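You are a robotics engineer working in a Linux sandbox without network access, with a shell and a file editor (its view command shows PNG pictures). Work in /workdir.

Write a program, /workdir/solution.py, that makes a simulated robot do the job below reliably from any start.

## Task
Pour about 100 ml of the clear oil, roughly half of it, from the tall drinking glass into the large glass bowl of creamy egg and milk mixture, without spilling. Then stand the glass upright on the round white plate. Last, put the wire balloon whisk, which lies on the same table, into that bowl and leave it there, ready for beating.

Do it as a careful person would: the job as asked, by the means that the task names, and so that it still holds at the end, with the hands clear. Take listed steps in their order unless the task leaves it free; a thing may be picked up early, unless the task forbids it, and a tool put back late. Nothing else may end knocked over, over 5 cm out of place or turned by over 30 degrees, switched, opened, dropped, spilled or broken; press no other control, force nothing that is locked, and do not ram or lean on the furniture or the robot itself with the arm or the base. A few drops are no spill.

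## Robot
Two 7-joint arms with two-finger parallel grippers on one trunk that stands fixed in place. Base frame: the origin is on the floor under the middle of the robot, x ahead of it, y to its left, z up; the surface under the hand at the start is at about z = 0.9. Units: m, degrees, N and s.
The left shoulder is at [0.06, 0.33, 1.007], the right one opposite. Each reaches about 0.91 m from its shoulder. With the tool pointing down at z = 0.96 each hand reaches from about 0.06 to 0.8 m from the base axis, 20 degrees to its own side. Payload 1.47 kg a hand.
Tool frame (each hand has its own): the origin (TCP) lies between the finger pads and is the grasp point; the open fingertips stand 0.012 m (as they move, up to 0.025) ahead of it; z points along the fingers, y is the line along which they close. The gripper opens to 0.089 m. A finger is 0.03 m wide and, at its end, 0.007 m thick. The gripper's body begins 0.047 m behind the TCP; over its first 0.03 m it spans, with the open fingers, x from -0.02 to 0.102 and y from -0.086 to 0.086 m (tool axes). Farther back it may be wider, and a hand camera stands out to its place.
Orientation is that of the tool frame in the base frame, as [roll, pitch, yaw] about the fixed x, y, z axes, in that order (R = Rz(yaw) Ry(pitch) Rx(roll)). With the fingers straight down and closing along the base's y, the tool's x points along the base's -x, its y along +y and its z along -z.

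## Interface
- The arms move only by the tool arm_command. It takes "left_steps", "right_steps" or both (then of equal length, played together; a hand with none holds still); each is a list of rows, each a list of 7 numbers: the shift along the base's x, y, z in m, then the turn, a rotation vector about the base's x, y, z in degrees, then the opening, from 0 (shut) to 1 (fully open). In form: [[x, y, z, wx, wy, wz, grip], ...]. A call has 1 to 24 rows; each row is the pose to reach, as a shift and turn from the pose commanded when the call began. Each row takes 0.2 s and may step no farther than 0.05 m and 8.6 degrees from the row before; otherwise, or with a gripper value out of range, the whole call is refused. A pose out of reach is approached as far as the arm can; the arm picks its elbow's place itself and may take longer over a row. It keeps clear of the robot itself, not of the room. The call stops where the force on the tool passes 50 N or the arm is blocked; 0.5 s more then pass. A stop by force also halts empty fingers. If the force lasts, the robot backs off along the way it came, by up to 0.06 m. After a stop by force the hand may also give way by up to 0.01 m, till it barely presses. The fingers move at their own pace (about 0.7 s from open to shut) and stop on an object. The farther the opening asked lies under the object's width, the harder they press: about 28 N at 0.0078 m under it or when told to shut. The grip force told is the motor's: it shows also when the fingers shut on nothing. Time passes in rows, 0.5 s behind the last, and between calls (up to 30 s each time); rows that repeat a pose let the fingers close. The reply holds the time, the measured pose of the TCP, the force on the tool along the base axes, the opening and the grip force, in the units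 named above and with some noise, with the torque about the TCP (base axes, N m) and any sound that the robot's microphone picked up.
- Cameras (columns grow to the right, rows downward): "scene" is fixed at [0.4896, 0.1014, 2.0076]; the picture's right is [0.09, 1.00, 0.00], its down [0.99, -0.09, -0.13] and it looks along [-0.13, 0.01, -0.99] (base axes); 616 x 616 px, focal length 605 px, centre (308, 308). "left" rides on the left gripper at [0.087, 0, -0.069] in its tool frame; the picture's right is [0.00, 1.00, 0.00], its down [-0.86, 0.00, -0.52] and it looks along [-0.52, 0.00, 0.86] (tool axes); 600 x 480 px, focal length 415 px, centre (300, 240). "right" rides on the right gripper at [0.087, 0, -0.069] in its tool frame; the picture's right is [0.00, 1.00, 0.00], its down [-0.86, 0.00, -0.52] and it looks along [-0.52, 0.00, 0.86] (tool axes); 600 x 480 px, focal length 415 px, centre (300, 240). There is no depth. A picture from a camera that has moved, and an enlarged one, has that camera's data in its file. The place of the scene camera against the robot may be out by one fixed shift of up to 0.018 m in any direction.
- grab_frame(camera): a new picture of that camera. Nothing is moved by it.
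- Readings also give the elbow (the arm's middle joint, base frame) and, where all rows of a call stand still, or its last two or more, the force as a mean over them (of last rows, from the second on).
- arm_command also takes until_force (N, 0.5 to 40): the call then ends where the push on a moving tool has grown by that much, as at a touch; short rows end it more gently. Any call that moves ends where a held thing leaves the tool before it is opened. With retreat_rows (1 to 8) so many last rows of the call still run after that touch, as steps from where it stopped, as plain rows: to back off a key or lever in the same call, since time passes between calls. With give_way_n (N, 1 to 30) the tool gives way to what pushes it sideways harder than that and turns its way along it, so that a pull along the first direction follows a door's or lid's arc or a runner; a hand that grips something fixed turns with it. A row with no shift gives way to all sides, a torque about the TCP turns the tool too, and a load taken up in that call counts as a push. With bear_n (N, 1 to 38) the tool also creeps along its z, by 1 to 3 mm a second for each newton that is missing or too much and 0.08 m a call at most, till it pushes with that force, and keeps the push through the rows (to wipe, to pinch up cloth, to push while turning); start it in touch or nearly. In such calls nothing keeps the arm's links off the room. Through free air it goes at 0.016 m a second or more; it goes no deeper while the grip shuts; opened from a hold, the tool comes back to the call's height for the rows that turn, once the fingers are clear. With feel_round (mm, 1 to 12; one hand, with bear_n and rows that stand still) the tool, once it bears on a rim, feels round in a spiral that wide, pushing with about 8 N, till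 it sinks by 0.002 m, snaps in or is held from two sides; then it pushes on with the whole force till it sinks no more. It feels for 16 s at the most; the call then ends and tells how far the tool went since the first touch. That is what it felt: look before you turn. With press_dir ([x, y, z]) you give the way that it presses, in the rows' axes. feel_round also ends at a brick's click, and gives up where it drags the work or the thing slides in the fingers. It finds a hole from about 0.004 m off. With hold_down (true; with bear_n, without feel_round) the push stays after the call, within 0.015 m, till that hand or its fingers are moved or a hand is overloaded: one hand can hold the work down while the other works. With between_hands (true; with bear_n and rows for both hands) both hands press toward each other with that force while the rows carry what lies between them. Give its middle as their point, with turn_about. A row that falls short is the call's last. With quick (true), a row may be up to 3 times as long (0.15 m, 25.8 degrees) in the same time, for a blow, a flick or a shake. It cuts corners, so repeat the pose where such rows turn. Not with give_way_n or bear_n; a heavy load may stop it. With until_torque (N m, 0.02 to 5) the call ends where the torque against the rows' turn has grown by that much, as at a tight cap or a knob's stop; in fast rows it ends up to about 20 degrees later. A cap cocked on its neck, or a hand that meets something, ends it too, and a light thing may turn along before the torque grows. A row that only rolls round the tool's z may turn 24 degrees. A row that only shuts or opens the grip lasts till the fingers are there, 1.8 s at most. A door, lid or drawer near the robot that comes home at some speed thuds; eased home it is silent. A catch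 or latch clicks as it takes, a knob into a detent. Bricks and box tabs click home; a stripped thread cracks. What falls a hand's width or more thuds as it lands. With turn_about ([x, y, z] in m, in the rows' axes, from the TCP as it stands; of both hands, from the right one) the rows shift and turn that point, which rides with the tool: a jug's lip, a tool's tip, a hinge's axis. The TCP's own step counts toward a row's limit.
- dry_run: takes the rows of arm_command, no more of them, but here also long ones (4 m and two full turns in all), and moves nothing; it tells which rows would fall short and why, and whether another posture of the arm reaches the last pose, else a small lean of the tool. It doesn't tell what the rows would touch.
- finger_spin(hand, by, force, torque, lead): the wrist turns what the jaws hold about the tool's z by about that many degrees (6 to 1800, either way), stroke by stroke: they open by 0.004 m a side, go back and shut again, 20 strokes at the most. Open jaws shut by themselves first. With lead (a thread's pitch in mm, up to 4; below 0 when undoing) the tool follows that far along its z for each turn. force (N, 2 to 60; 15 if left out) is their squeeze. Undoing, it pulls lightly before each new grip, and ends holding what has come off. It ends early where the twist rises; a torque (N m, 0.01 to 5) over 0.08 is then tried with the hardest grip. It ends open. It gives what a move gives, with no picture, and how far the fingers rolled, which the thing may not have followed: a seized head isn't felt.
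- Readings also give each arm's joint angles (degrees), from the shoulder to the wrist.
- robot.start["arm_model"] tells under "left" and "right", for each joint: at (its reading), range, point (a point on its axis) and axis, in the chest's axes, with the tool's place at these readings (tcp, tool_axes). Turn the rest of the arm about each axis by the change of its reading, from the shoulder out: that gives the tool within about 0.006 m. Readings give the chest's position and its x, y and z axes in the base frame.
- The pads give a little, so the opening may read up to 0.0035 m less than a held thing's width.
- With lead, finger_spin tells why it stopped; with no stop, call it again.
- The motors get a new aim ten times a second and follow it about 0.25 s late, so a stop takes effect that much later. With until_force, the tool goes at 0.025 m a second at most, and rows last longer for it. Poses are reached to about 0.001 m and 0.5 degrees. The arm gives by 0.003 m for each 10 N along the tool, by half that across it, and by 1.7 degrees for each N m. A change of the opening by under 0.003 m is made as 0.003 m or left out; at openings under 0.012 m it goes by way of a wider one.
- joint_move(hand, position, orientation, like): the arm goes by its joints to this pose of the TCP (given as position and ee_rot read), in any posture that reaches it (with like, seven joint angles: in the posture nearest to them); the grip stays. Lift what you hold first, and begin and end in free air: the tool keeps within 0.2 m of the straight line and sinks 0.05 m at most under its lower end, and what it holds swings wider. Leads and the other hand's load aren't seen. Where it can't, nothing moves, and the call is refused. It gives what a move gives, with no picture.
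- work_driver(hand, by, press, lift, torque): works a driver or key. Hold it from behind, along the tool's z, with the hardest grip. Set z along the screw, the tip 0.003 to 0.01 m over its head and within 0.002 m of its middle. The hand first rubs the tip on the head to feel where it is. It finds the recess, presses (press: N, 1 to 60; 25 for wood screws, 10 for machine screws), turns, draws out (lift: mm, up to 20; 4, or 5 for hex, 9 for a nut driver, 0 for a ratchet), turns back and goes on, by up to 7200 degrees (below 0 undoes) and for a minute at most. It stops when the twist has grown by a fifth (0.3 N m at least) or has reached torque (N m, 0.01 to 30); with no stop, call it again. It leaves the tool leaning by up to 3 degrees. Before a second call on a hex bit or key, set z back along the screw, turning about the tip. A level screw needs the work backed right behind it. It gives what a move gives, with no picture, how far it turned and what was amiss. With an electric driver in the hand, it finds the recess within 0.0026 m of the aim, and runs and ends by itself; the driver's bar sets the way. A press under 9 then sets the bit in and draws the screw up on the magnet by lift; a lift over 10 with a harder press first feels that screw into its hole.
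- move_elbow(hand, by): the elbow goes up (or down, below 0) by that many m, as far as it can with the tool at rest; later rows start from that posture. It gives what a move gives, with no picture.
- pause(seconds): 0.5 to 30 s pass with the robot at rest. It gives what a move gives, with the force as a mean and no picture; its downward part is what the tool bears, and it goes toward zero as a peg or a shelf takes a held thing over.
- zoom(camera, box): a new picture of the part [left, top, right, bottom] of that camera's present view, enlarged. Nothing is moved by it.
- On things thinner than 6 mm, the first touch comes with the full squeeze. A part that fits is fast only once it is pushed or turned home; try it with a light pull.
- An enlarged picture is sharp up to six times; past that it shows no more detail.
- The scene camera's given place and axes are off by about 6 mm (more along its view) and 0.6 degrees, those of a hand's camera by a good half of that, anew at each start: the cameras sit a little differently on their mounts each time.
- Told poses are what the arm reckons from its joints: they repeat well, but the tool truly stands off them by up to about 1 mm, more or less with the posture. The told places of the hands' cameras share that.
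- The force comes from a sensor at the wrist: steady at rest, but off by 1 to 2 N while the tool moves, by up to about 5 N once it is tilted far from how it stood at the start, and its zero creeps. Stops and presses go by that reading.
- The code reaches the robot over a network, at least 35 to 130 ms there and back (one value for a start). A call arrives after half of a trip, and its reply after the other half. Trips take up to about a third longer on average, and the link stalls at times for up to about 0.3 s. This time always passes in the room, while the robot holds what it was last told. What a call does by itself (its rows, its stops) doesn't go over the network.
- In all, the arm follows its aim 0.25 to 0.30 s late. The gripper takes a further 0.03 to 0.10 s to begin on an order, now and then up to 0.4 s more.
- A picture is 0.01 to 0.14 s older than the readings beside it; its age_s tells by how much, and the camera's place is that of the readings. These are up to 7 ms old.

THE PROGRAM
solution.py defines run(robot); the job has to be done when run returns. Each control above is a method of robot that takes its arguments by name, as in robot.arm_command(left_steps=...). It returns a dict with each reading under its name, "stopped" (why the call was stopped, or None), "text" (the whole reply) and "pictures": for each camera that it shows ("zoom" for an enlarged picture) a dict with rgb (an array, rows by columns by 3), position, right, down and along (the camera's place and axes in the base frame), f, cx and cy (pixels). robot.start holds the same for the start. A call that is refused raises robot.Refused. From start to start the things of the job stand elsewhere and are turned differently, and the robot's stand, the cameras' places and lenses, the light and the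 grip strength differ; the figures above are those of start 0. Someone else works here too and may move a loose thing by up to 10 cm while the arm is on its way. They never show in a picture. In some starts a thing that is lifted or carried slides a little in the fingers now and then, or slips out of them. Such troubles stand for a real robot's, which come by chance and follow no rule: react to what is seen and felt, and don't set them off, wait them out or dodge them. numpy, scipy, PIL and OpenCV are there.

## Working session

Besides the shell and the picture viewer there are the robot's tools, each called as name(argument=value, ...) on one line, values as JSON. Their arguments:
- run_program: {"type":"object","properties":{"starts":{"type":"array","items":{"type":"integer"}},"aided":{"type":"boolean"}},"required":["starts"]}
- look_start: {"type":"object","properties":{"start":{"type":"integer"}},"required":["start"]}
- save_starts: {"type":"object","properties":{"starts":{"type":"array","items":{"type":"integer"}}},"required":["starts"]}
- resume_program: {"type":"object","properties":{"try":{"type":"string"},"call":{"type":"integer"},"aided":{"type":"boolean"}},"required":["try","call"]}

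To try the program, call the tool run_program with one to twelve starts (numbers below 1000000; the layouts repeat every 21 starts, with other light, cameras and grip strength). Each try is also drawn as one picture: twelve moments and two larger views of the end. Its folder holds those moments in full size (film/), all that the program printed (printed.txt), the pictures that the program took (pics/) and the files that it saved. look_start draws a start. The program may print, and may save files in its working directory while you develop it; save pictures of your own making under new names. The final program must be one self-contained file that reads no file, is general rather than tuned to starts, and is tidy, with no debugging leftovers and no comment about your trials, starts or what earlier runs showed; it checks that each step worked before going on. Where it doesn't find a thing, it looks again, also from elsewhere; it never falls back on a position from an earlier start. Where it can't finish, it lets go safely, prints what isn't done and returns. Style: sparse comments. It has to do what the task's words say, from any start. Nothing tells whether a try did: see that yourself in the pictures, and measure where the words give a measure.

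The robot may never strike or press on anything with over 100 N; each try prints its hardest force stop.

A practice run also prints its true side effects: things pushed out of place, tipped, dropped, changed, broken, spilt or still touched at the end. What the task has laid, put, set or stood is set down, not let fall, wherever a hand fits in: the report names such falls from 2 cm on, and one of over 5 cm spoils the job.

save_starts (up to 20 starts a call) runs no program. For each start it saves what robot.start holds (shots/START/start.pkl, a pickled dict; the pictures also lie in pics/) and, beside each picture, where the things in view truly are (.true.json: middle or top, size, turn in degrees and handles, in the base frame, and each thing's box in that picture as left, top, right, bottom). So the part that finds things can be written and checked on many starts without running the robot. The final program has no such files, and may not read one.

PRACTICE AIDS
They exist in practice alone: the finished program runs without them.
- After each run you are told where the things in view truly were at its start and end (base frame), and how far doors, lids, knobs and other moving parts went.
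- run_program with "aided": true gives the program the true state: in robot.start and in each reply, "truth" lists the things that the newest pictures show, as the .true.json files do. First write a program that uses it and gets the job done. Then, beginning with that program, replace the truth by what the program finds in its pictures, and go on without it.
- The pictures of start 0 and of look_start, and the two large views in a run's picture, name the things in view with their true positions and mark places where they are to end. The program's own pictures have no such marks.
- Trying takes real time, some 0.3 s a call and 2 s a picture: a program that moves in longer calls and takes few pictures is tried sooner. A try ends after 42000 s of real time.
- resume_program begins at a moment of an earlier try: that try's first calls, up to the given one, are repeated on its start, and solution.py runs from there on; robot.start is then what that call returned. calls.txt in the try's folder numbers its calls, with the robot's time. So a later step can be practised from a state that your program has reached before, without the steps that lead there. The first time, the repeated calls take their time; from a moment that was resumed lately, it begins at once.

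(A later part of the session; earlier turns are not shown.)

View /tmp/m0.png

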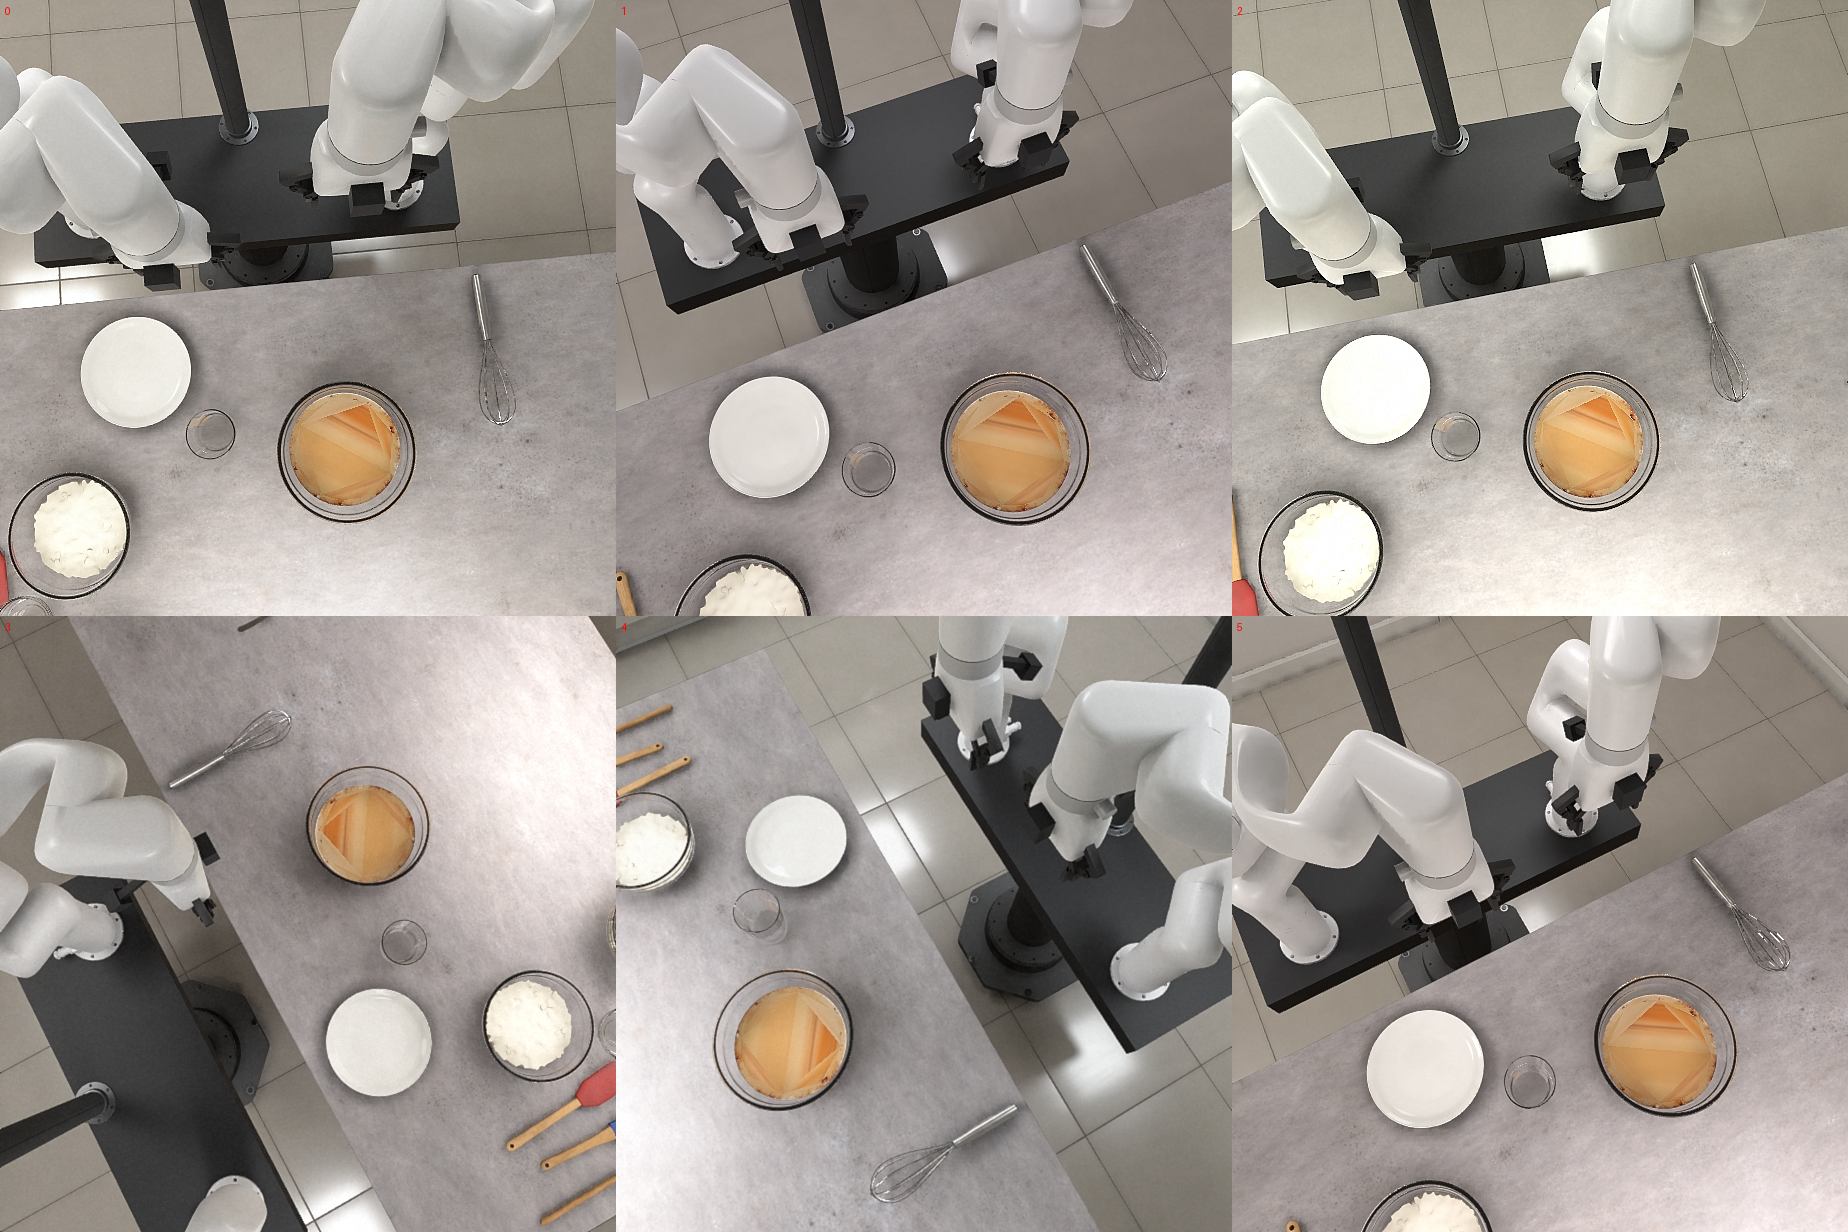

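View /tmp/m1.png

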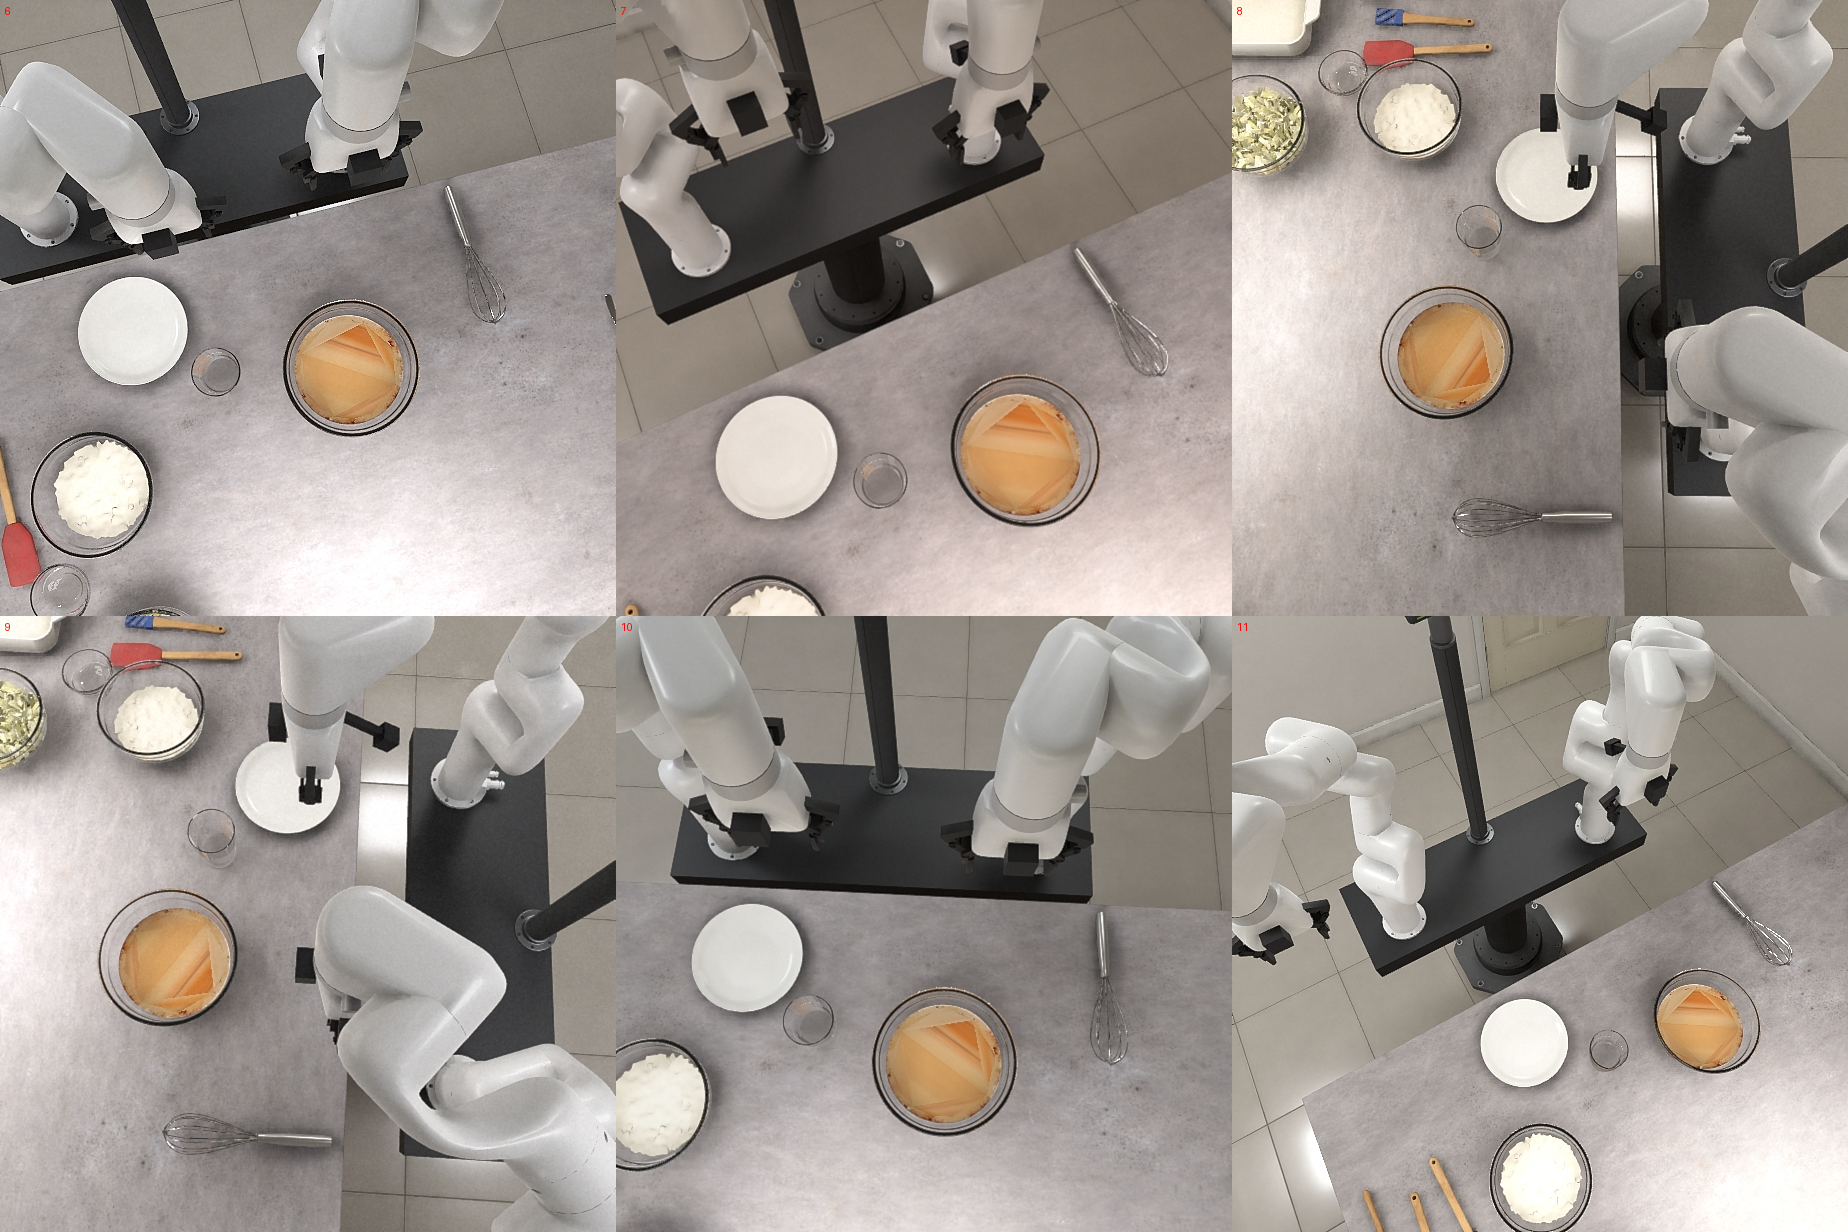

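```bash
mkdir -p /workdir/dev && cd /workdir && cat > solution.py <<'EOF'
import numpy as np
def run(robot):
    print(robot.start.get('truth'))
    r = robot.pause(seconds=2)
    print({k:v for k,v in r.items() if k!='pictures'})
    r = robot.zoom(camera='right', box=[220,240,350,380])
    print({k:v for k,v in r.items() if k!='pictures'})
    print({k:v for k,v in r['pictures']['zoom'].items() if k!='rgb'}, r['pictures']['zoom']['rgb'].shape)
    r = robot.zoom(camera='scene', box=[160,380,270,490])
    r = robot.zoom(camera='left', box=[400,100,600,330])
    r = robot.arm_command(right_steps=[[0,0,0.01,0,0,0,1]]*3)
    print({k:v for k,v in r.items() if k!='pictures'}, r['pictures'].keys())
    r = robot.dry_run(right_steps=[[0.1,0,-0.2,0,-60,0,1],[0.1,0,-0.2,0,-60,170,1]])
    print({k:v for k,v in r.items() if k!='pictures'})
    r = robot.grab_frame(camera='right')
    print({k:v for k,v in r.items() if k!='pictures'})
    print([a for a in dir(robot) if not a.startswith('_')])
EOF
```

```text
(no output)
```

run_program(starts=[0], aided=true)

```text
start 0: the program ran to its end; ended at 4 s after 7 calls; force stops 0; side effects: none; picture: runs/003_start0/film.png
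truly, at the start (base frame, m): drinking glass middle [0.55, -0.07, 0.954], turned -90.0 degrees; large glass mixing bowl middle [0.6, 0.15, 0.952], turned -90.0 degrees; side plate middle [0.43, -0.21, 0.91], turned -90.0 degrees; balloon whisk middle [0.451, 0.43, 0.922], turned 0.0 degrees
truly, at the end (base frame, m): drinking glass middle [0.55, -0.07, 0.954], turned -90.0 degrees; large glass mixing bowl middle [0.6, 0.15, 0.952], turned -90.0 degrees; side plate middle [0.43, -0.21, 0.91], turned -90.0 degrees; balloon whisk middle [0.451, 0.43, 0.922], turned 0.0 degrees
rce': 0.1, 'right_joint angles': [41.2, -4.9, 5.5, 69.1, 0.4, 115.8, -133.1], 'right_elbow': [0.0771, -0.3079, 1.303], "right joints allow a turn about the tool's z of": [310.0, -40.0], 'chest position': [-0.0, -0.0, 1.0071], 'chest axes': [[1.0, 0.0, 0.0], [0.0, 1.0, 0.0], [0.0, 0.0, 1.0]], 'truth': [{'name': 'drinking glass', 'centre': [0.55, -0.07, 0.954], 'size': [0.082, 0.082, 0.108], 'yaw': -90.0, 'tilt': 0, 'foot_top_z': [0.9, 1.008]}, {'name': 'large glass mixing bowl', 'centre': [0.6, 0.15, 0.952], 'size': [0.228, 0.228, 0.103], 'yaw': -90.0, 'tilt': 0, 'foot_top_z': [0.9, 1.003]}, {'name': 'side plate', 'centre': [0.43, -0.21, 0.91], 'size': [0.2, 0.197, 0.02], 'yaw': -90.0, 'tilt': 0, 'foot_top_z': [0.9, 0.92]}, {'name': 'balloon whisk', 'centre': [0.451, 0.43, 0.922], 'size': [0.281, 0.066, 0.063], 'yaw': 0.0, 'tilt': 5, 'foot_top_z': [0.878, 0.967]}]} dict_keys([])
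{'stopped': None, 'text': 'right hand would fall short: row 2 (row 2: joint 7 at its end (1 is at the shoulder); short by 0.0 m and 87.0 degrees; another posture of the arm reaches the last pose)', 'right hand would fall short': 'row 2 (row 2: joint 7 at its end (1 is at the shoulder); short by 0.0 m and 87.0 degrees; another posture of the arm reaches the last pose)', 'truth': [{'name': 'drinking glass', 'centre': [0.55, -0.07, 0.954], 'size': [0.082, 0.082, 0.108], 'yaw': -90.0, 'tilt': 0, 'foot_top_z': [0.9, 1.008]}, {'name': 'large glass mixing bowl', 'centre': [0.6, 0.15, 0.952], 'size': [0.228, 0.228, 0.103], 'yaw': -90.0, 'tilt': 0, 'foot_top_z': [0.9, 1.003]}, {'name': 'side plate', 'centre': [0.43, -0.21, 0.91], 'size': [0.2, 0.197, 0.02], 'yaw': -90.0, 'tilt': 0, 'foot_top_z': [0.9, 0.92]}, {'name': 'balloon whisk', 'centre': [0.451, 0.43, 0.922], 'size': [0.281, 0.066, 0.063], 'yaw': 0.0, 'tilt': 5, 'foot_top_z': [0.878, 0.967]}]}
{'stopped': None, 'text': 'taken', 'taken': '', 'truth': [{'name': 'drinking glass', 'centre': [0.55, -0.07, 0.954], 'size': [0.082, 0.082, 0.108], 'yaw': -90.0, 'tilt': 0, 'foot_top_z': [0.9, 1.008]}, {'name': 'large glass mixing bowl', 'centre': [0.6, 0.15, 0.952], 'size': [0.228, 0.228, 0.103], 'yaw': -90.0, 'tilt': 0, 'foot_top_z': [0.9, 1.003]}, {'name': 'side plate', 'centre': [0.43, -0.21, 0.91], 'size': [0.2, 0.197, 0.02], 'yaw': -90.0, 'tilt': 0, 'foot_top_z': [0.9, 0.92]}, {'name': 'balloon whisk', 'centre': [0.451, 0.43, 0.922], 'size': [0.281, 0.066, 0.063], 'yaw': 0.0, 'tilt': 5, 'foot_top_z': [0.878, 0.967]}]}
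['Refused', 'start']
```

```bash
cd /workdir/runs/003_start0; ls -R; cat calls.txt; cut -c1-2600 printed.txt | sed "s/'truth'.*//"
```

```text
.:
calls.txt
film
film.png
pics
printed.txt
solution.py

./film:
00_0s.png
01_0s.png
02_0s.png
03_0s.png
04_0s.png
05_0s.png
06_4s.png
07_4s.png
08_4s.png
09_4s.png
10_4s.png
11_4s.png

./pics:
000_left.json
000_left.png
000_right.json
000_right.png
000_scene.json
000_scene.png
002_zoom.json
002_zoom.png
003_zoom.json
003_zoom.png
004_zoom.json
004_zoom.png
007_right.json
007_right.png
1 2.6 s pause
2 2.7 s zoom
3 2.8 s zoom
4 2.9 s zoom
5 4.1 s arm_command
6 4.2 s dry_run
7 4.2 s grab_frame
[{'name': 'drinking glass', 'centre': [0.55, -0.07, 0.954], 'size': [0.082, 0.082, 0.108], 'yaw': -90.0, 'tilt': 0, 'foot_top_z': [0.9, 1.008]}, {'name': 'large glass mixing bowl', 'centre': [0.6, 0.15, 0.952], 'size': [0.228, 0.228, 0.103], 'yaw': -90.0, 'tilt': 0, 'foot_top_z': [0.9, 1.003]}, {'name': 'side plate', 'centre': [0.43, -0.21, 0.91], 'size': [0.2, 0.197, 0.02], 'yaw': -90.0, 'tilt': 0, 'foot_top_z': [0.9, 0.92]}, {'name': 'balloon whisk', 'centre': [0.451, 0.43, 0.922], 'size': [0.281, 0.066, 0.063], 'yaw': 0.0, 'tilt': 5, 'foot_top_z': [0.878, 0.967]}]
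{'stopped': None, 'text': 'time: 2.6\nleft_position: [0.2704, 0.1723, 1.3315]\nleft_ee_rot: [-179.9, 0.1, -180.0]\nleft_ft_force: [0.1, -0.1, 0.0]\nleft_mean force: [0.01, 0.0, 0.0]\nleft_moment: [0.01, 0.03, 0.0]\nleft_opening: 0.0887\nleft_grasp_force: 0.0\nleft_joint angles: [53.7, -16.7, -10.2, 67.3, -3.8, 128.9, -138.5]\nleft_elbow: [0.047, 0.3631, 1.303]\nright_position: [0.3165, -0.0521, 1.2658]\nright_ee_rot: [-179.9, 0.0, 180.0]\nright_ft_force: [-0.1, 0.0, 0.0]\nright_mean force: [0.01, 0.01, 0.0]\nright_moment: [0.0, -0.02, 0.0]\nright_opening: 0.0887\nright_grasp_force: 0.0\nright_joint angles: [41.2, -6.4, 5.4, 72.6, 0.6, 113.8, -133.2]\nright_elbow: [0.071, -0.3141, 1.3041]\nchest position: [-0.0, -0.0, 1.0071]\nchest axes: [[1.0, 0.0, 0.0], [0.0, 1.0, 0.0], [0.0, 0.0, 1.0]]', 'time': 2.6, 'left_position': [0.2704, 0.1723, 1.3315], 'left_ee_rot': [-179.9, 0.1, -180.0], 'left_ft_force': [0.1, -0.1, 0.0], 'left_mean force': [0.01, 0.0, 0.0], 'left_moment': [0.01, 0.03, 0.0], 'left_opening': 0.0887, 'left_grasp_force': 0.0, 'left_joint angles': [53.7, -16.7, -10.2, 67.3, -3.8, 128.9, -138.5], 'left_elbow': [0.047, 0.3631, 1.303], 'right_position': [0.3165, -0.0521, 1.2658], 'right_ee_rot': [-179.9, 0.0, 180.0], 'right_ft_force': [-0.1, 0.0, 0.0], 'right_mean force': [0.01, 0.01, 0.0], 'right_moment': [0.0, -0.02, 0.0], 'right_opening': 0.0887, 'right_grasp_force': 0.0, 'right_joint angles': [41.2, -6.4, 5.4, 72.6, 0.6, 113.8, -133.2], 'right_elbow': [0.071, -0.3141, 1.3041], 'chest position': [-0.0, -0.0, 1.0071], 'chest axes': [[1.0, 0.0, 0.0], [0.0, 1.0, 0.0], [0.0, 0.0, 1.0]], 
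{'stopped': None, 'text': '3.43 times; it has an f, cx and cy of its own', '3.43 times; it has an f, cx and cy of its own': '', 
{'position': array([ 0.2303, -0.0529,  1.3349]), 'right': array([ 1.e-03,  1.e+00, -3.e-04]), 'down': array([ 8.564e-01, -7.000e-04,  5.164e-01]), 'along': array([ 5.164e-01, -7.000e-04, -8.564e-01]), 'f': 1422.2, 'cx': 351.4, 'cy': 0.0, 'age_s': 0.054} (480, 600, 3)
{'stopped': None, 'text': "time: 4.1\nleft_position: [0.2704, 0.1722, 1.3315]\nleft_ee_rot: [-179.9, 0.1, -180.0]\nleft_ft_force: [0.0, -0.1, 0.0]\nleft_mean force: [0.0, 0.0, -0.01]\nleft_moment: [0.01, 0.0, 0.0]\nleft_opening: 0.0887\nleft_grasp_force: 0.0\nleft_joint angles: [53.7, -16.7, -10.2, 67.3, -3.8, 128.9, -138.5]\nleft_elbow: [0.047, 0.3631, 1.303]\nright_position: [0.3163, -0.0525, 1.2755]\nright_ee_rot: [-179.9, 0.0, 180.0]\nright_ft_force: [0.2, -0.5, -0.4]\nright_mean force: [0.15, -0.39, -0.25]\nright_moment: [0.07, 0.04, 0.0]\nright_opening: 0.0887\nright_grasp_force: 0.1\nright_joint angles: [41.2, -4.9, 5.5, 69.1, 0.4, 115.8, -133.1]\nright_elbow: [0.0771, -0.3079, 1.303]\nright joints allow a turn about the tool's z of: [310.0, -40.0]\nchest position: [-0.0, -0.0, 1.0071]\nchest axes: [[1.0, 0.0, 0.0], [0.0, 1.0, 0.0], [0.0, 0.0, 1.0]]", 'time': 4.1, 'left_position': [0.2704, 0.1722, 1.3315], 'left_ee_rot': [-179.9, 0.1, -180.0], 'left_ft_force': [0.0, -0.1, 0.0], 'left_mean force': [0.0, 0.0, -0.01], 'left_moment': [0.01, 0.0, 0.0], 'left_opening': 0.0887, 'left_grasp_force': 0.0, 'left_joint angles': [53.7, -16.7, -10.2, 67.3, -3.8, 128.9, -138.5], 'left_elbow': [0.047, 0.3631, 1.303], 'right_position': [0.3163, -0.0525, 1.2755], 'right_ee_rot': [-179.9, 0.0, 180.0], 'right_ft_force': [0.2, -0.5, -0.4], 'right_mean force': [0.15, -0.39, -0.25], 'right_moment':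 [0.07, 0.04, 0.0], 'right_opening': 0.0887, 'right_grasp_force': 0.1, 'right_joint angles': [41.2, -4.9, 5.5, 69.1, 0.4, 115.8, -133.1], 'right_elbow': [0.0771, -0.3079, 1.303], "right joints allow a turn about the tool's z of": [310.0, -40.0], 'chest position': [-0.0, -0.0, 1.0071], 'chest axes': [[1.0, 0.0, 0.0], [0.0, 1.0, 0.0], [0.0, 0.0, 1.0]], 
{'stopped': None, 'text': 'right hand would fall short: row 2 (row 2: joint 7 at its end (1 is at the shoulder); short by 0.0 m and 87.0 degrees; another posture of the arm reaches the last pose)', 'right hand would fall short': 'row 2 (row 2: joint 7 at its end (1 is at the shoulder); short by 0.0 m and 87.0 degrees; another posture of the arm reaches the last pose)', 
{'stopped': None, 'text': 'taken', 'taken': '', 
['Refused', 'start']
```

```bash
cd /workdir/runs/003_start0/pics; python3 -c "
from PIL import Image
ims=[Image.open(f'00{i}_zoom.png') for i in (2,3,4)]
W=sum(i.width for i in ims); m=Image.new('RGB',(W,616)); x=0
for i in ims: m.paste(i,(x,0)); x+=i.width
m.save('/tmp/a.png')"
```

```text
(no output)
```

View /tmp/a.png

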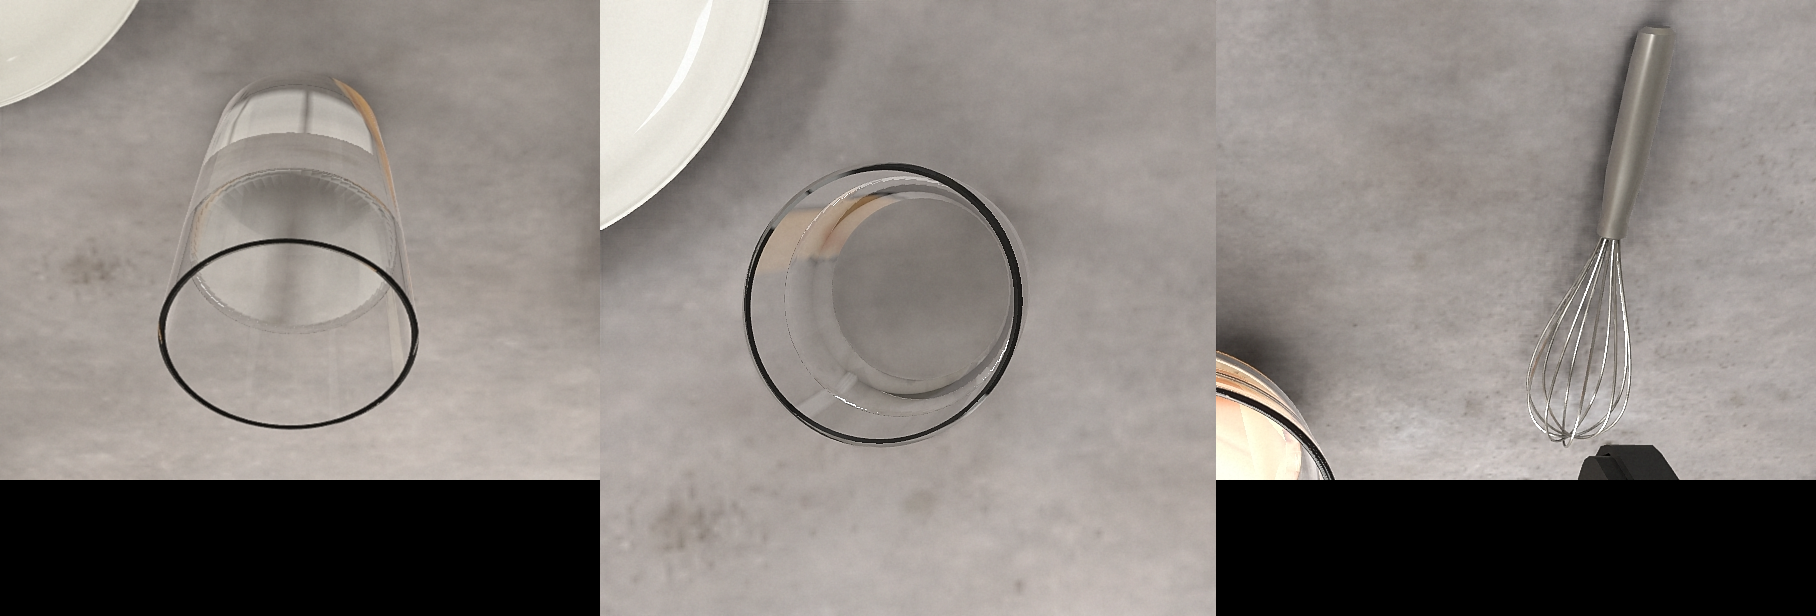

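```bash
cd /workdir && cat > dev/kin.py <<'EOF'
import numpy as np, pickle
from scipy.spatial.transform import Rotation as Rot
S=pickle.load(open('/workdir/shots/0/start.pkl','rb'))
class Arm:
    def __init__(s,hand,start=S):
        m=start['arm_model'][hand]
        s.q0=np.array(m['at']); s.rng=np.array(m['range']); s.P=np.array(m['point']); s.A=np.array(m['axis'])
        s.A/=np.linalg.norm(s.A,axis=1)[:,None]
        s.tcp=np.array(m['tcp']); s.R0=np.array(m['tool_axes']).T; s.c=np.array(start['chest position'])
    def fk(s,q):
        R=np.eye(3); t=np.zeros(3); P=[];A=[]
        for i in range(7):
            P.append(R@s.P[i]+t); A.append(R@s.A[i])
            Ri=Rot.from_rotvec(s.A[i]*np.radians(q[i]-s.q0[i])).as_matrix()
            t=t+R@(s.P[i]-Ri@s.P[i]); R=R@Ri
        return R@s.tcp+t+s.c, R@s.R0, np.array(P)+s.c, np.array(A)
    def ik(s,p,R,q,qref=None,it=100):
        q=np.array(q,float)
        for _ in range(it):
            pp,RR,P,A=s.fk(q)
            e=np.r_[p-pp,0.3*Rot.from_matrix(R@RR.T).as_rotvec()]
            J=np.vstack([np.cross(A,pp-P).T,0.3*A.T])
            Ji=J.T@np.linalg.inv(J@J.T+1e-4*np.eye(6))
            dq=Ji@e
            if qref is not None: dq+=(np.eye(7)-Ji@J)@np.radians(qref-q)*0.2
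            n=np.abs(dq).max()
            if n>0.2: dq*=0.2/n
            q=np.clip(q+np.degrees(dq),s.rng[:,0]+2,s.rng[:,1]-2)
            if n<1e-4: break
        return q,np.linalg.norm(e)
def side(psi,phi):
    a,b=np.radians([psi,phi])
    z=np.array([np.cos(a)*np.cos(b),np.sin(a)*np.cos(b),-np.sin(b)]); x=np.array([np.cos(a)*np.sin(b),np.sin(a)*np.sin(b),np.cos(b)])
    return np.c_[x,np.cross(z,x),z]
if __name__=='__main__':
    np.set_printoptions(precision=3,suppress=True,linewidth=160)
    a=Arm('right')
    print(a.fk(np.zeros(7)))
    q0=a.q0.copy(); q0[6]+=180
    for nm,p in [('g',(0.5,-0.07,0.965)),('g',(0.7,-0.07,0.965)),('g',(0.55,-0.22,0.965)),('p',(0.38,-0.21,0.975)),('p',(0.43,-0.36,0.975))]:
      for phi in (20,35):
        for psi in (0,30,60,90):
            q=q0.copy()
            for t in np.linspace(0,1,8):
                q,e=a.ik(a.tcp+a.c+(np.array(p)-a.tcp-a.c)*t,side(psi*t,90+(phi-90)*t),q)
            pp,RR,P,A=a.fk(q)
            print(nm,p,phi,psi,q.round(0),round(e,4),'elbow',P[3],'wrist',P[5])
EOF
python3 dev/kin.py
```

```text
(array([-0.041, -0.33 ,  1.889]), array([[-1.,  0., -0.],
       [-0., -1.,  0.],
       [-0.,  0.,  1.]]), array([[ 0.06 , -0.33 ,  1.007],
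       [ 0.06 , -0.33 ,  1.007],
       [ 0.06 , -0.33 ,  1.3  ],
       [ 0.113, -0.33 ,  1.3  ],
       [ 0.035, -0.33 ,  1.643],
       [ 0.035, -0.33 ,  1.643],
       [-0.041, -0.33 ,  1.74 ]]), array([[ 0.,  0.,  1.],
       [ 0.,  1.,  0.],
       [-0.,  0.,  1.],
       [ 0.,  1., -0.],
       [-0.,  0.,  1.],
       [ 0.,  1., -0.],
       [-0.,  0.,  1.]]))
g (0.5, -0.07, 0.965) 20 0 [   8.   -7.   34.  143. -113.   41.  141.] 0.0 elbow [ 0.063 -0.3    1.303] wrist [ 0.288 -0.118  1.105]
g (0.5, -0.07, 0.965) 20 30 [-80. -28. 102. 156. -17. -59.  33.] 0.0 elbow [ 0.085 -0.176  1.261] wrist [ 0.301 -0.233  0.99 ]
g (0.5, -0.07, 0.965) 20 60 [112. -53. -97. 153. -26. -22. -42.] 0.0 elbow [ 0.197 -0.53   1.18 ] wrist [ 0.331 -0.263  0.996]
g (0.5, -0.07, 0.965) 20 90 [110. -65. -91. 134.   9.  27. -90.] 0.0 elbow [ 0.201 -0.56   1.132] wrist [ 0.424 -0.302  1.05 ]
g (0.5, -0.07, 0.965) 35 0 [ 14.  -8.  22. 140. -90.  26. 115.] 0.0 elbow [ 0.062 -0.309  1.304] wrist [ 0.316 -0.139  1.133]
g (0.5, -0.07, 0.965) 35 30 [-26.  -8.  51. 154. -17. -26.  18.] 0.0 elbow [ 0.072 -0.29   1.302] wrist [ 0.3   -0.212  1.047]
g (0.5, -0.07, 0.965) 35 60 [105. -38. -79. 149.  10.  -6. -57.] 0.0 elbow [ 0.155 -0.484  1.244] wrist [ 0.332 -0.234  1.072]
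g (0.5, -0.07, 0.965) 35 90 [ 111.  -30.  -91.  130.   38.   38. -102.] 0.0 elbow [ 0.163 -0.448  1.26 ] wrist [ 0.426 -0.263  1.12 ]
g (0.7, -0.07, 0.965) 20 0 [  26.   22.   -0.  107. -123.   29.  136.] 0.0 elbow [ 0.204 -0.259  1.258] wrist [ 0.487 -0.122  1.101]
g (0.7, -0.07, 0.965) 20 30 [ 41.  36. -34. 115. -32. -46.  36.] 0.0 elbow [ 0.236 -0.216  1.218] wrist [ 0.504 -0.235  0.992]
g (0.7, -0.07, 0.965) 20 60 [  43.   31.  -38.  104.  111.   59. -122.] 0.0 elbow [ 0.218 -0.227  1.238] wrist [ 0.535 -0.227  1.087]
g (0.7, -0.07, 0.965) 20 90 [  25.   48.  -34.   76.   94.   91. -119.] 0.0 elbow [ 0.295 -0.254  1.172] wrist [ 0.633 -0.289  1.084]
g (0.7, -0.07, 0.965) 35 0 [ 34.  23. -13. 104. -83.  14. 100.] 0.0 elbow [ 0.201 -0.25   1.257] wrist [ 0.505 -0.145  1.117]
g (0.7, -0.07, 0.965) 35 30 [ -7.  27.  36. 115.  23. -13. -37.] 0.0 elbow [ 0.233 -0.32   1.249] wrist [ 0.472 -0.149  1.057]
g (0.7, -0.07, 0.965) 35 60 [  27.   26.  -14.   99.   81.   41. -104.] 0.0 elbow [ 0.22  -0.264  1.249] wrist [ 0.54  -0.199  1.121]
g (0.7, -0.07, 0.965) 35 90 [  20.   42.  -20.   74.   71.   78. -110.] 0.0 elbow [ 0.284 -0.268  1.193] wrist [ 0.629 -0.257  1.128]
g (0.55, -0.22, 0.965) 20 0 [   2.  -11.   14.  146. -149.   27.  160.] 0.0 elbow [ 0.055 -0.317  1.304] wrist [ 0.343 -0.246  1.116]
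g (0.55, -0.22, 0.965) 20 30 [ 34.  15. -43. 151. -44. -63.  21.] 0.0 elbow [ 0.172 -0.297  1.281] wrist [ 0.342 -0.371  0.983]
g (0.55, -0.22, 0.965) 20 60 [ 88. -70. -91. 145. -15.   9. -67.] 0.0 elbow [ 0.102 -0.608  1.104] wrist [ 0.368 -0.395  1.022]
g (0.55, -0.22, 0.965) 20 90 [100. -67. -94. 119.   4.  52. -93.] 0.0 elbow [ 0.158 -0.589  1.116] wrist [ 0.474 -0.45   1.053]
g (0.55, -0.22, 0.965) 35 0 [  -6.   -9.   14.  138. -124.    7.  131.] 0.0 elbow [ 0.065 -0.317  1.304] wrist [ 0.377 -0.277  1.147]
g (0.55, -0.22, 0.965) 35 30 [ 81. -24. -78. 154. -18. -18. -16.] 0.0 elbow [ 0.095 -0.443  1.28 ] wrist [ 0.328 -0.324  1.047]
g (0.55, -0.22, 0.965) 35 60 [ 87. -47. -83. 142.   5.  16. -70.] 0.0 elbow [ 0.1   -0.544  1.21 ] wrist [ 0.38  -0.372  1.086]
g (0.55, -0.22, 0.965) 35 90 [103. -42. -98. 119.  16.  54. -98.] 0.0 elbow [ 0.155 -0.517  1.218] wrist [ 0.475 -0.416  1.116]
p (0.38, -0.21, 0.975) 20 0 [-33. -87.  49. 179. -70. -37. 112.] 0.0178 elbow [-0.162 -0.138  1.057] wrist [ 0.16  -0.273  1.093]
p (0.38, -0.21, 0.975) 20 30 [-19. -23.   6. 179. -50. -60.  16.] 0.0683 elbow [-0.003 -0.303  1.297] wrist [ 0.2   -0.363  1.017]
p (0.38, -0.21, 0.975) 20 60 [ 49. -80. -82. 177. -29.  17. -56.] 0.0 elbow [-0.091 -0.58   1.067] wrist [ 0.202 -0.392  1.02 ]
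p (0.38, -0.21, 0.975) 20 90 [ 68. -83. -83. 154. -14.  50. -77.] 0.0 elbow [-0.001 -0.618  1.05 ] wrist [ 0.306 -0.448  1.043]
p (0.38, -0.21, 0.975) 35 0 [ 11. -59.  12. 179. -51.  11.  69.] 0.0023 elbow [-0.161 -0.363  1.204] wrist [ 0.163 -0.281  1.096]
p (0.38, -0.21, 0.975) 35 30 [ 30. -57. -41. 179. -62.   1.  21.] 0.0202 elbow [-0.116 -0.472  1.201] wrist [ 0.188 -0.359  1.066]
p (0.38, -0.21, 0.975) 35 60 [ 49. -70. -62. 172. -22.  25. -46.] 0.0 elbow [-0.081 -0.561  1.131] wrist [ 0.217 -0.384  1.073]
p (0.38, -0.21, 0.975) 35 90 [ 67. -68. -71. 153. -10.  51. -74.] 0.0 elbow [ 0.001 -0.594  1.131] wrist [ 0.307 -0.424  1.1  ]
p (0.43, -0.36, 0.975) 20 0 [-49. -20.  27. 179. -29. -60.  16.] 0.04 elbow [ 0.041 -0.271  1.298] wrist [ 0.192 -0.387  1.003]
p (0.43, -0.36, 0.975) 20 30 [ 35. -72. -87. 173. -49.   3. -37.] 0.0 elbow [-0.138 -0.532  1.099] wrist [ 0.188 -0.446  1.003]
p (0.43, -0.36, 0.975) 20 60 [ 48. -90. -85. 153. -28.  45. -65.] 0.0 elbow [-0.099 -0.582  1.011] wrist [ 0.249 -0.536  1.029]
p (0.43, -0.36, 0.975) 20 90 [ 69. -86. -85. 128. -15.  75. -82.] 0.0 elbow [ 0.005 -0.621  1.032] wrist [ 0.355 -0.595  1.05 ]
p (0.43, -0.36, 0.975) 35 0 [-12. -38. -17. 176. -57. -16.  33.] 0.0 elbow [-0.081 -0.317  1.269] wrist [ 0.191 -0.402  1.065]
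p (0.43, -0.36, 0.975) 35 30 [ 33. -65. -68. 169. -39.  16. -28.] 0.0 elbow [-0.131 -0.509  1.148] wrist [ 0.204 -0.449  1.062]
p (0.43, -0.36, 0.975) 35 60 [ 49. -75. -75. 151. -25.  46. -60.] 0.0 elbow [-0.086 -0.575  1.094] wrist [ 0.261 -0.521  1.086]
p (0.43, -0.36, 0.975) 35 90 [ 68. -72. -80. 129. -15.  73. -83.] 0.0 elbow [ 0.005 -0.605  1.108] wrist [ 0.355 -0.567  1.109]
```

```bash
cd /workdir && cat > dev/base.py <<'EOF'
import numpy as np
from scipy.spatial.transform import Rotation as Rot
np.set_printoptions(precision=4,suppress=True,linewidth=160)
def side(psi,phi):
    a,b=np.radians([psi,phi])
    z=np.array([np.cos(a)*np.cos(b),np.sin(a)*np.cos(b),-np.sin(b)]); x=np.array([np.cos(a)*np.sin(b),np.sin(a)*np.sin(b),np.cos(b)])
    return np.c_[x,np.cross(z,x),z]
def rv(axis,deg):
    a=np.array(axis,float); return Rot.from_rotvec(a/np.linalg.norm(a)*np.radians(deg)).as_matrix()
def proj(c,P):
    d=np.asarray(P,float)-c['position']; z=d@c['along']
    return np.stack([c['cx']+c['f']*(d@c['right'])/z,c['cy']+c['f']*(d@c['down'])/z],-1)
class B:
    def __init__(s,robot):
        s.r=robot; s.s=dict(robot.start); s.g={h:min(1,s.s[h+'_opening']/0.0887) for h in ('left','right')}
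    def up(s,r):
        s.s.update(r); return r
    def pose(s,h):
        return np.array(s.s[h+'_position']),Rot.from_euler('xyz',s.s[h+'_ee_rot'],degrees=True).as_matrix()
    def go(s,h,p=None,R=None,g=None,v=0.04,w=7,hold=0,**k):
        p0,R0=s.pose(h); p=p0 if p is None else np.array(p,float); R=R0 if R is None else R
        if g is not None: s.g[h]=g
        d=p-p0; a=np.degrees(Rot.from_matrix(R@R0.T).as_rotvec())
        n=int(max(1,np.ceil(np.linalg.norm(d)/v),np.ceil(np.linalg.norm(a)/w)))
        ts=list(np.arange(1,n+1)/n)+[1]*hold; t0=0
        while ts:
            c,ts=ts[:24],ts[24:]
            r=s.up(s.r.arm_command(**{h+'_steps':[[*(d*(t-t0)).tolist(),*(a*(t-t0)).tolist(),s.g[h]] for t in c]},**k)); t0=c[-1]
            if r['stopped']: print('STOP',r['stopped']); break
        s.show(h); return r
    def jm(s,h,p,R,like=None):
        k={} if like is None else {'like':[float(x) for x in like]}
        r=s.up(s.r.joint_move(hand=h,position=[float(x) for x in p],orientation=Rot.from_matrix(R).as_euler('xyz',degrees=True).tolist(),**k)); s.show(h); return r
    def show(s,h):
        print(s.s['time'],h,*[s.s.get(h+'_'+k) for k in ('position','ee_rot','joint angles','ft_force','moment','opening','grasp_force')])
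    def zoom(s,cam,P,half):
        c=s.r.grab_frame(camera=cam)['pictures'][cam] if cam!='scene' or 'sc' not in s.__dict__ else s.sc
        if cam=='scene': s.sc=c
        u=proj(c,P); k=c['f']*half/((np.array(P)-c['position'])@c['along'])
        H,W=c['rgb'].shape[:2]
        return s.r.zoom(camera=cam,box=[int(max(0,u[0]-k)),int(max(0,u[1]-k)),int(min(W,u[0]+k)),int(min(H,u[1]+k))])['pictures']['zoom']
    def weigh(s,h,t=2):
        r=s.up(s.r.pause(seconds=t)); print('W',r['time'],r[h+'_mean force'],r[h+'_moment'],r[h+'_opening']); return np.array(r[h+'_mean force'])
def truth(r):
    return {t['name']:t for t in r['truth']}
EOF
cat > dev/e1.py <<'EOF'
def run(robot):
    b=B(robot)
    b.go('left',[0.3,0.4,1.3])
    P=np.array([0.6,-0.1,1.2])
    R=side(30,0)
    print(b.jm('right',P,R@rv([0,0,1],90))['text'])
    b.zoom('scene',P-R[:,2]*0.12,0.2)
    b.go('right',P,R)
    b.zoom('scene',P-R[:,2]*0.12,0.2)
    robot.grab_frame(camera='right')
    b.go('right',g=0.83,hold=4)
    robot.grab_frame(camera='right')
    b.zoom('scene',P-R[:,2]*0.05,0.12)
    b.go('right',g=0,hold=4)
    robot.grab_frame(camera='right')
    b.go('right',g=1,hold=4)
    for i in range(8): b.weigh('right',2)
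    for i in range(8): b.weigh('right',10)
EOF
cat dev/base.py dev/e1.py > solution.py
cat > dev/mont.py <<'EOF'
import sys
from PIL import Image, ImageDraw
cols=int(sys.argv[1]); fs=sys.argv[2:]
sc=1.0
if fs[0].startswith('x'): sc=float(fs[0][1:]); fs=fs[1:]
ims=[Image.open(f).convert('RGB') for f in fs]
ims=[i.resize((int(i.width*sc),int(i.height*sc)),Image.LANCZOS) for i in ims]
w=max(i.width for i in ims); h=max(i.height for i in ims)
m=Image.new('RGB',(w*cols,h*((len(ims)+cols-1)//cols)))
for k,i in enumerate(ims):
    ImageDraw.Draw(i).text((3,3),'/'.join(fs[k].split('/')[-3:]),fill=(255,0,0)); m.paste(i,(w*(k%cols),h*(k//cols)))
m.save('/tmp/a.png')
EOF
```

```text
(no output)
```

run_program(starts=[0])

```text
start 0: the program ran to its end; ended at 121 s after 29 calls; force stops 0; side effects: none; picture: runs/004_start0/film.png
truly, at the start (base frame, m): drinking glass middle [0.55, -0.07, 0.954], turned -90.0 degrees; large glass mixing bowl middle [0.6, 0.15, 0.952], turned -90.0 degrees; side plate middle [0.43, -0.21, 0.91], turned -90.0 degrees; balloon whisk middle [0.451, 0.43, 0.922], turned 0.0 degrees
truly, at the end (base frame, m): drinking glass middle [0.55, -0.07, 0.954], turned -90.0 degrees; large glass mixing bowl middle [0.6, 0.15, 0.952], turned -90.0 degrees; side plate middle [0.43, -0.21, 0.91], turned -90.0 degrees; balloon whisk middle [0.451, 0.43, 0.922], turned 0.0 degrees; glass flour bowl middle [0.69, -0.315, 0.945], turned -70.0 degrees
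998, 0.4004, 1.2996] [-179.9, 0.1, -180.0] [58.5, -35.9, -30.7, 79.3, -23.0, 130.1, -162.5] [-0.2, -0.2, 0.1] [0.04, -0.02, 0.0] 0.0887 0.0
5.8 right [0.6005, -0.1001, 1.1995] [-90.0, 0.0, -59.8] [-30.2, -19.9, 47.8, 123.3, 148.0, 27.0, -45.8] [-1.8, -0.8, 0.3] [-0.02, -0.07, -0.03] 0.0887 0.0
time: 5.8
left_position: [0.2997, 0.3999, 1.2996]
left_ee_rot: [-179.9, 0.1, -180.0]
left_ft_force: [0.0, -0.2, -0.1]
left_moment: [0.03, 0.0, 0.0]
left_opening: 0.0887
left_grasp_force: 0.0
left_joint angles: [58.4, -35.8, -30.6, 79.3, -22.9, 130.1, -162.5]
left_elbow: [0.0119, 0.4591, 1.2711]
right_position: [0.6005, -0.1001, 1.1995]
right_ee_rot: [-90.0, 0.0, -59.8]
right_ft_force: [-1.8, -0.8, 0.3]
right_moment: [-0.02, -0.07, -0.03]
right_opening: 0.0887
right_grasp_force: 0.0
right_joint angles: [-30.2, -19.9, 47.8, 123.3, 148.0, 27.0, -45.8]
right_elbow: [0.022, -0.2632, 1.2941]
chest position: [-0.0, -0.0, 1.0071]
chest axes: [[1.0, 0.0, 0.0], [0.0, 1.0, 0.0], [0.0, 0.0, 1.0]]
9.2 right [0.5996, -0.0999, 1.2] [-6.7, -89.8, -143.2] [-55.2, -40.7, 63.8, 127.1, 143.5, 40.0, -111.0] [-1.7, -0.6, 0.2] [-0.01, -0.07, -0.03] 0.0887 0.1
11.3 right [0.5995, -0.0999, 1.2001] [-27.5, -89.8, -122.4] [-55.2, -40.7, 63.8, 127.1, 143.5, 40.0, -110.9] [-1.9, -0.6, 0.0] [0.01, -0.1, -0.04] 0.0739 0.0
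13.7 right [0.5995, -0.0999, 1.2001] [-27.4, -89.8, -122.5] [-55.2, -40.7, 63.8, 127.1, 143.5, 40.0, -110.9] [-1.9, -0.6, 0.1] [0.0, -0.08, -0.04] 0.0 20.5
16.0 right [0.5995, -0.0999, 1.2001] [-27.5, -89.8, -122.4] [-55.2, -40.7, 63.8, 127.1, 143.5, 40.0, -110.9] [-1.9, -0.6, 0.2] [-0.01, -0.07, -0.04] 0.0887 0.1
W 18.6 [-1.87, -0.6, 0.05] [0.01, -0.1, -0.06] 0.0887
W 21.2 [-1.89, -0.59, 0.05] [0.01, -0.09, -0.04] 0.0887
W 23.7 [-1.9, -0.58, 0.07] [0.0, -0.07, -0.04] 0.0887
W 26.3 [-1.89, -0.6, 0.05] [-0.01, -0.07, -0.06] 0.0887
W 28.9 [-1.89, -0.61, 0.06] [0.0, -0.08, -0.05] 0.0887
W 31.4 [-1.9, -0.62, 0.07] [0.0, -0.08, -0.04] 0.0887
W 34.0 [-1.88, -0.6, 0.1] [0.0, -0.08, -0.06] 0.0887
W 36.6 [-1.88, -0.6, 0.1] [0.01, -0.09, -0.01] 0.0887
W 47.2 [-1.87, -0.58, 0.1] [0.0, -0.08, -0.05] 0.0887
W 57.8 [-1.83, -0.57, 0.06] [0.0, -0.08, -0.03] 0.0887
W 68.3 [-1.83, -0.55, 0.07] [0.0, -0.08, -0.05] 0.0887
W 78.9 [-1.84, -0.57, 0.14] [0.0, -0.07, -0.05] 0.0887
W 89.5 [-1.88, -0.54, 0.14] [0.0, -0.07, -0.06] 0.0887
W 100.0 [-1.89, -0.53, 0.19] [0.01, -0.07, -0.06] 0.0887
W 110.6 [-1.89, -0.55, 0.16] [0.01, -0.07, -0.06] 0.0887
W 121.2 [-1.88, -0.56, 0.15] [-0.01, -0.05, -0.05] 0.0887
```

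```bash
cd /workdir/runs/004_start0/pics; ls; python3 /workdir/dev/mont.py 3 *zoom.png 0[0-9][1-9]_right.png 010_right.png 2>/dev/null || python3 /workdir/dev/mont.py 3 *zoom.png $(ls *_right.png | tail -3)
```

```text
000_left.json
000_left.png
000_right.json
000_right.png
000_scene.json
000_scene.png
004_scene.json
004_scene.png
005_zoom.json
005_zoom.png
007_zoom.json
007_zoom.png
008_right.json
008_right.png
011_right.json
011_right.png
012_zoom.json
012_zoom.png
014_right.json
014_right.png
```

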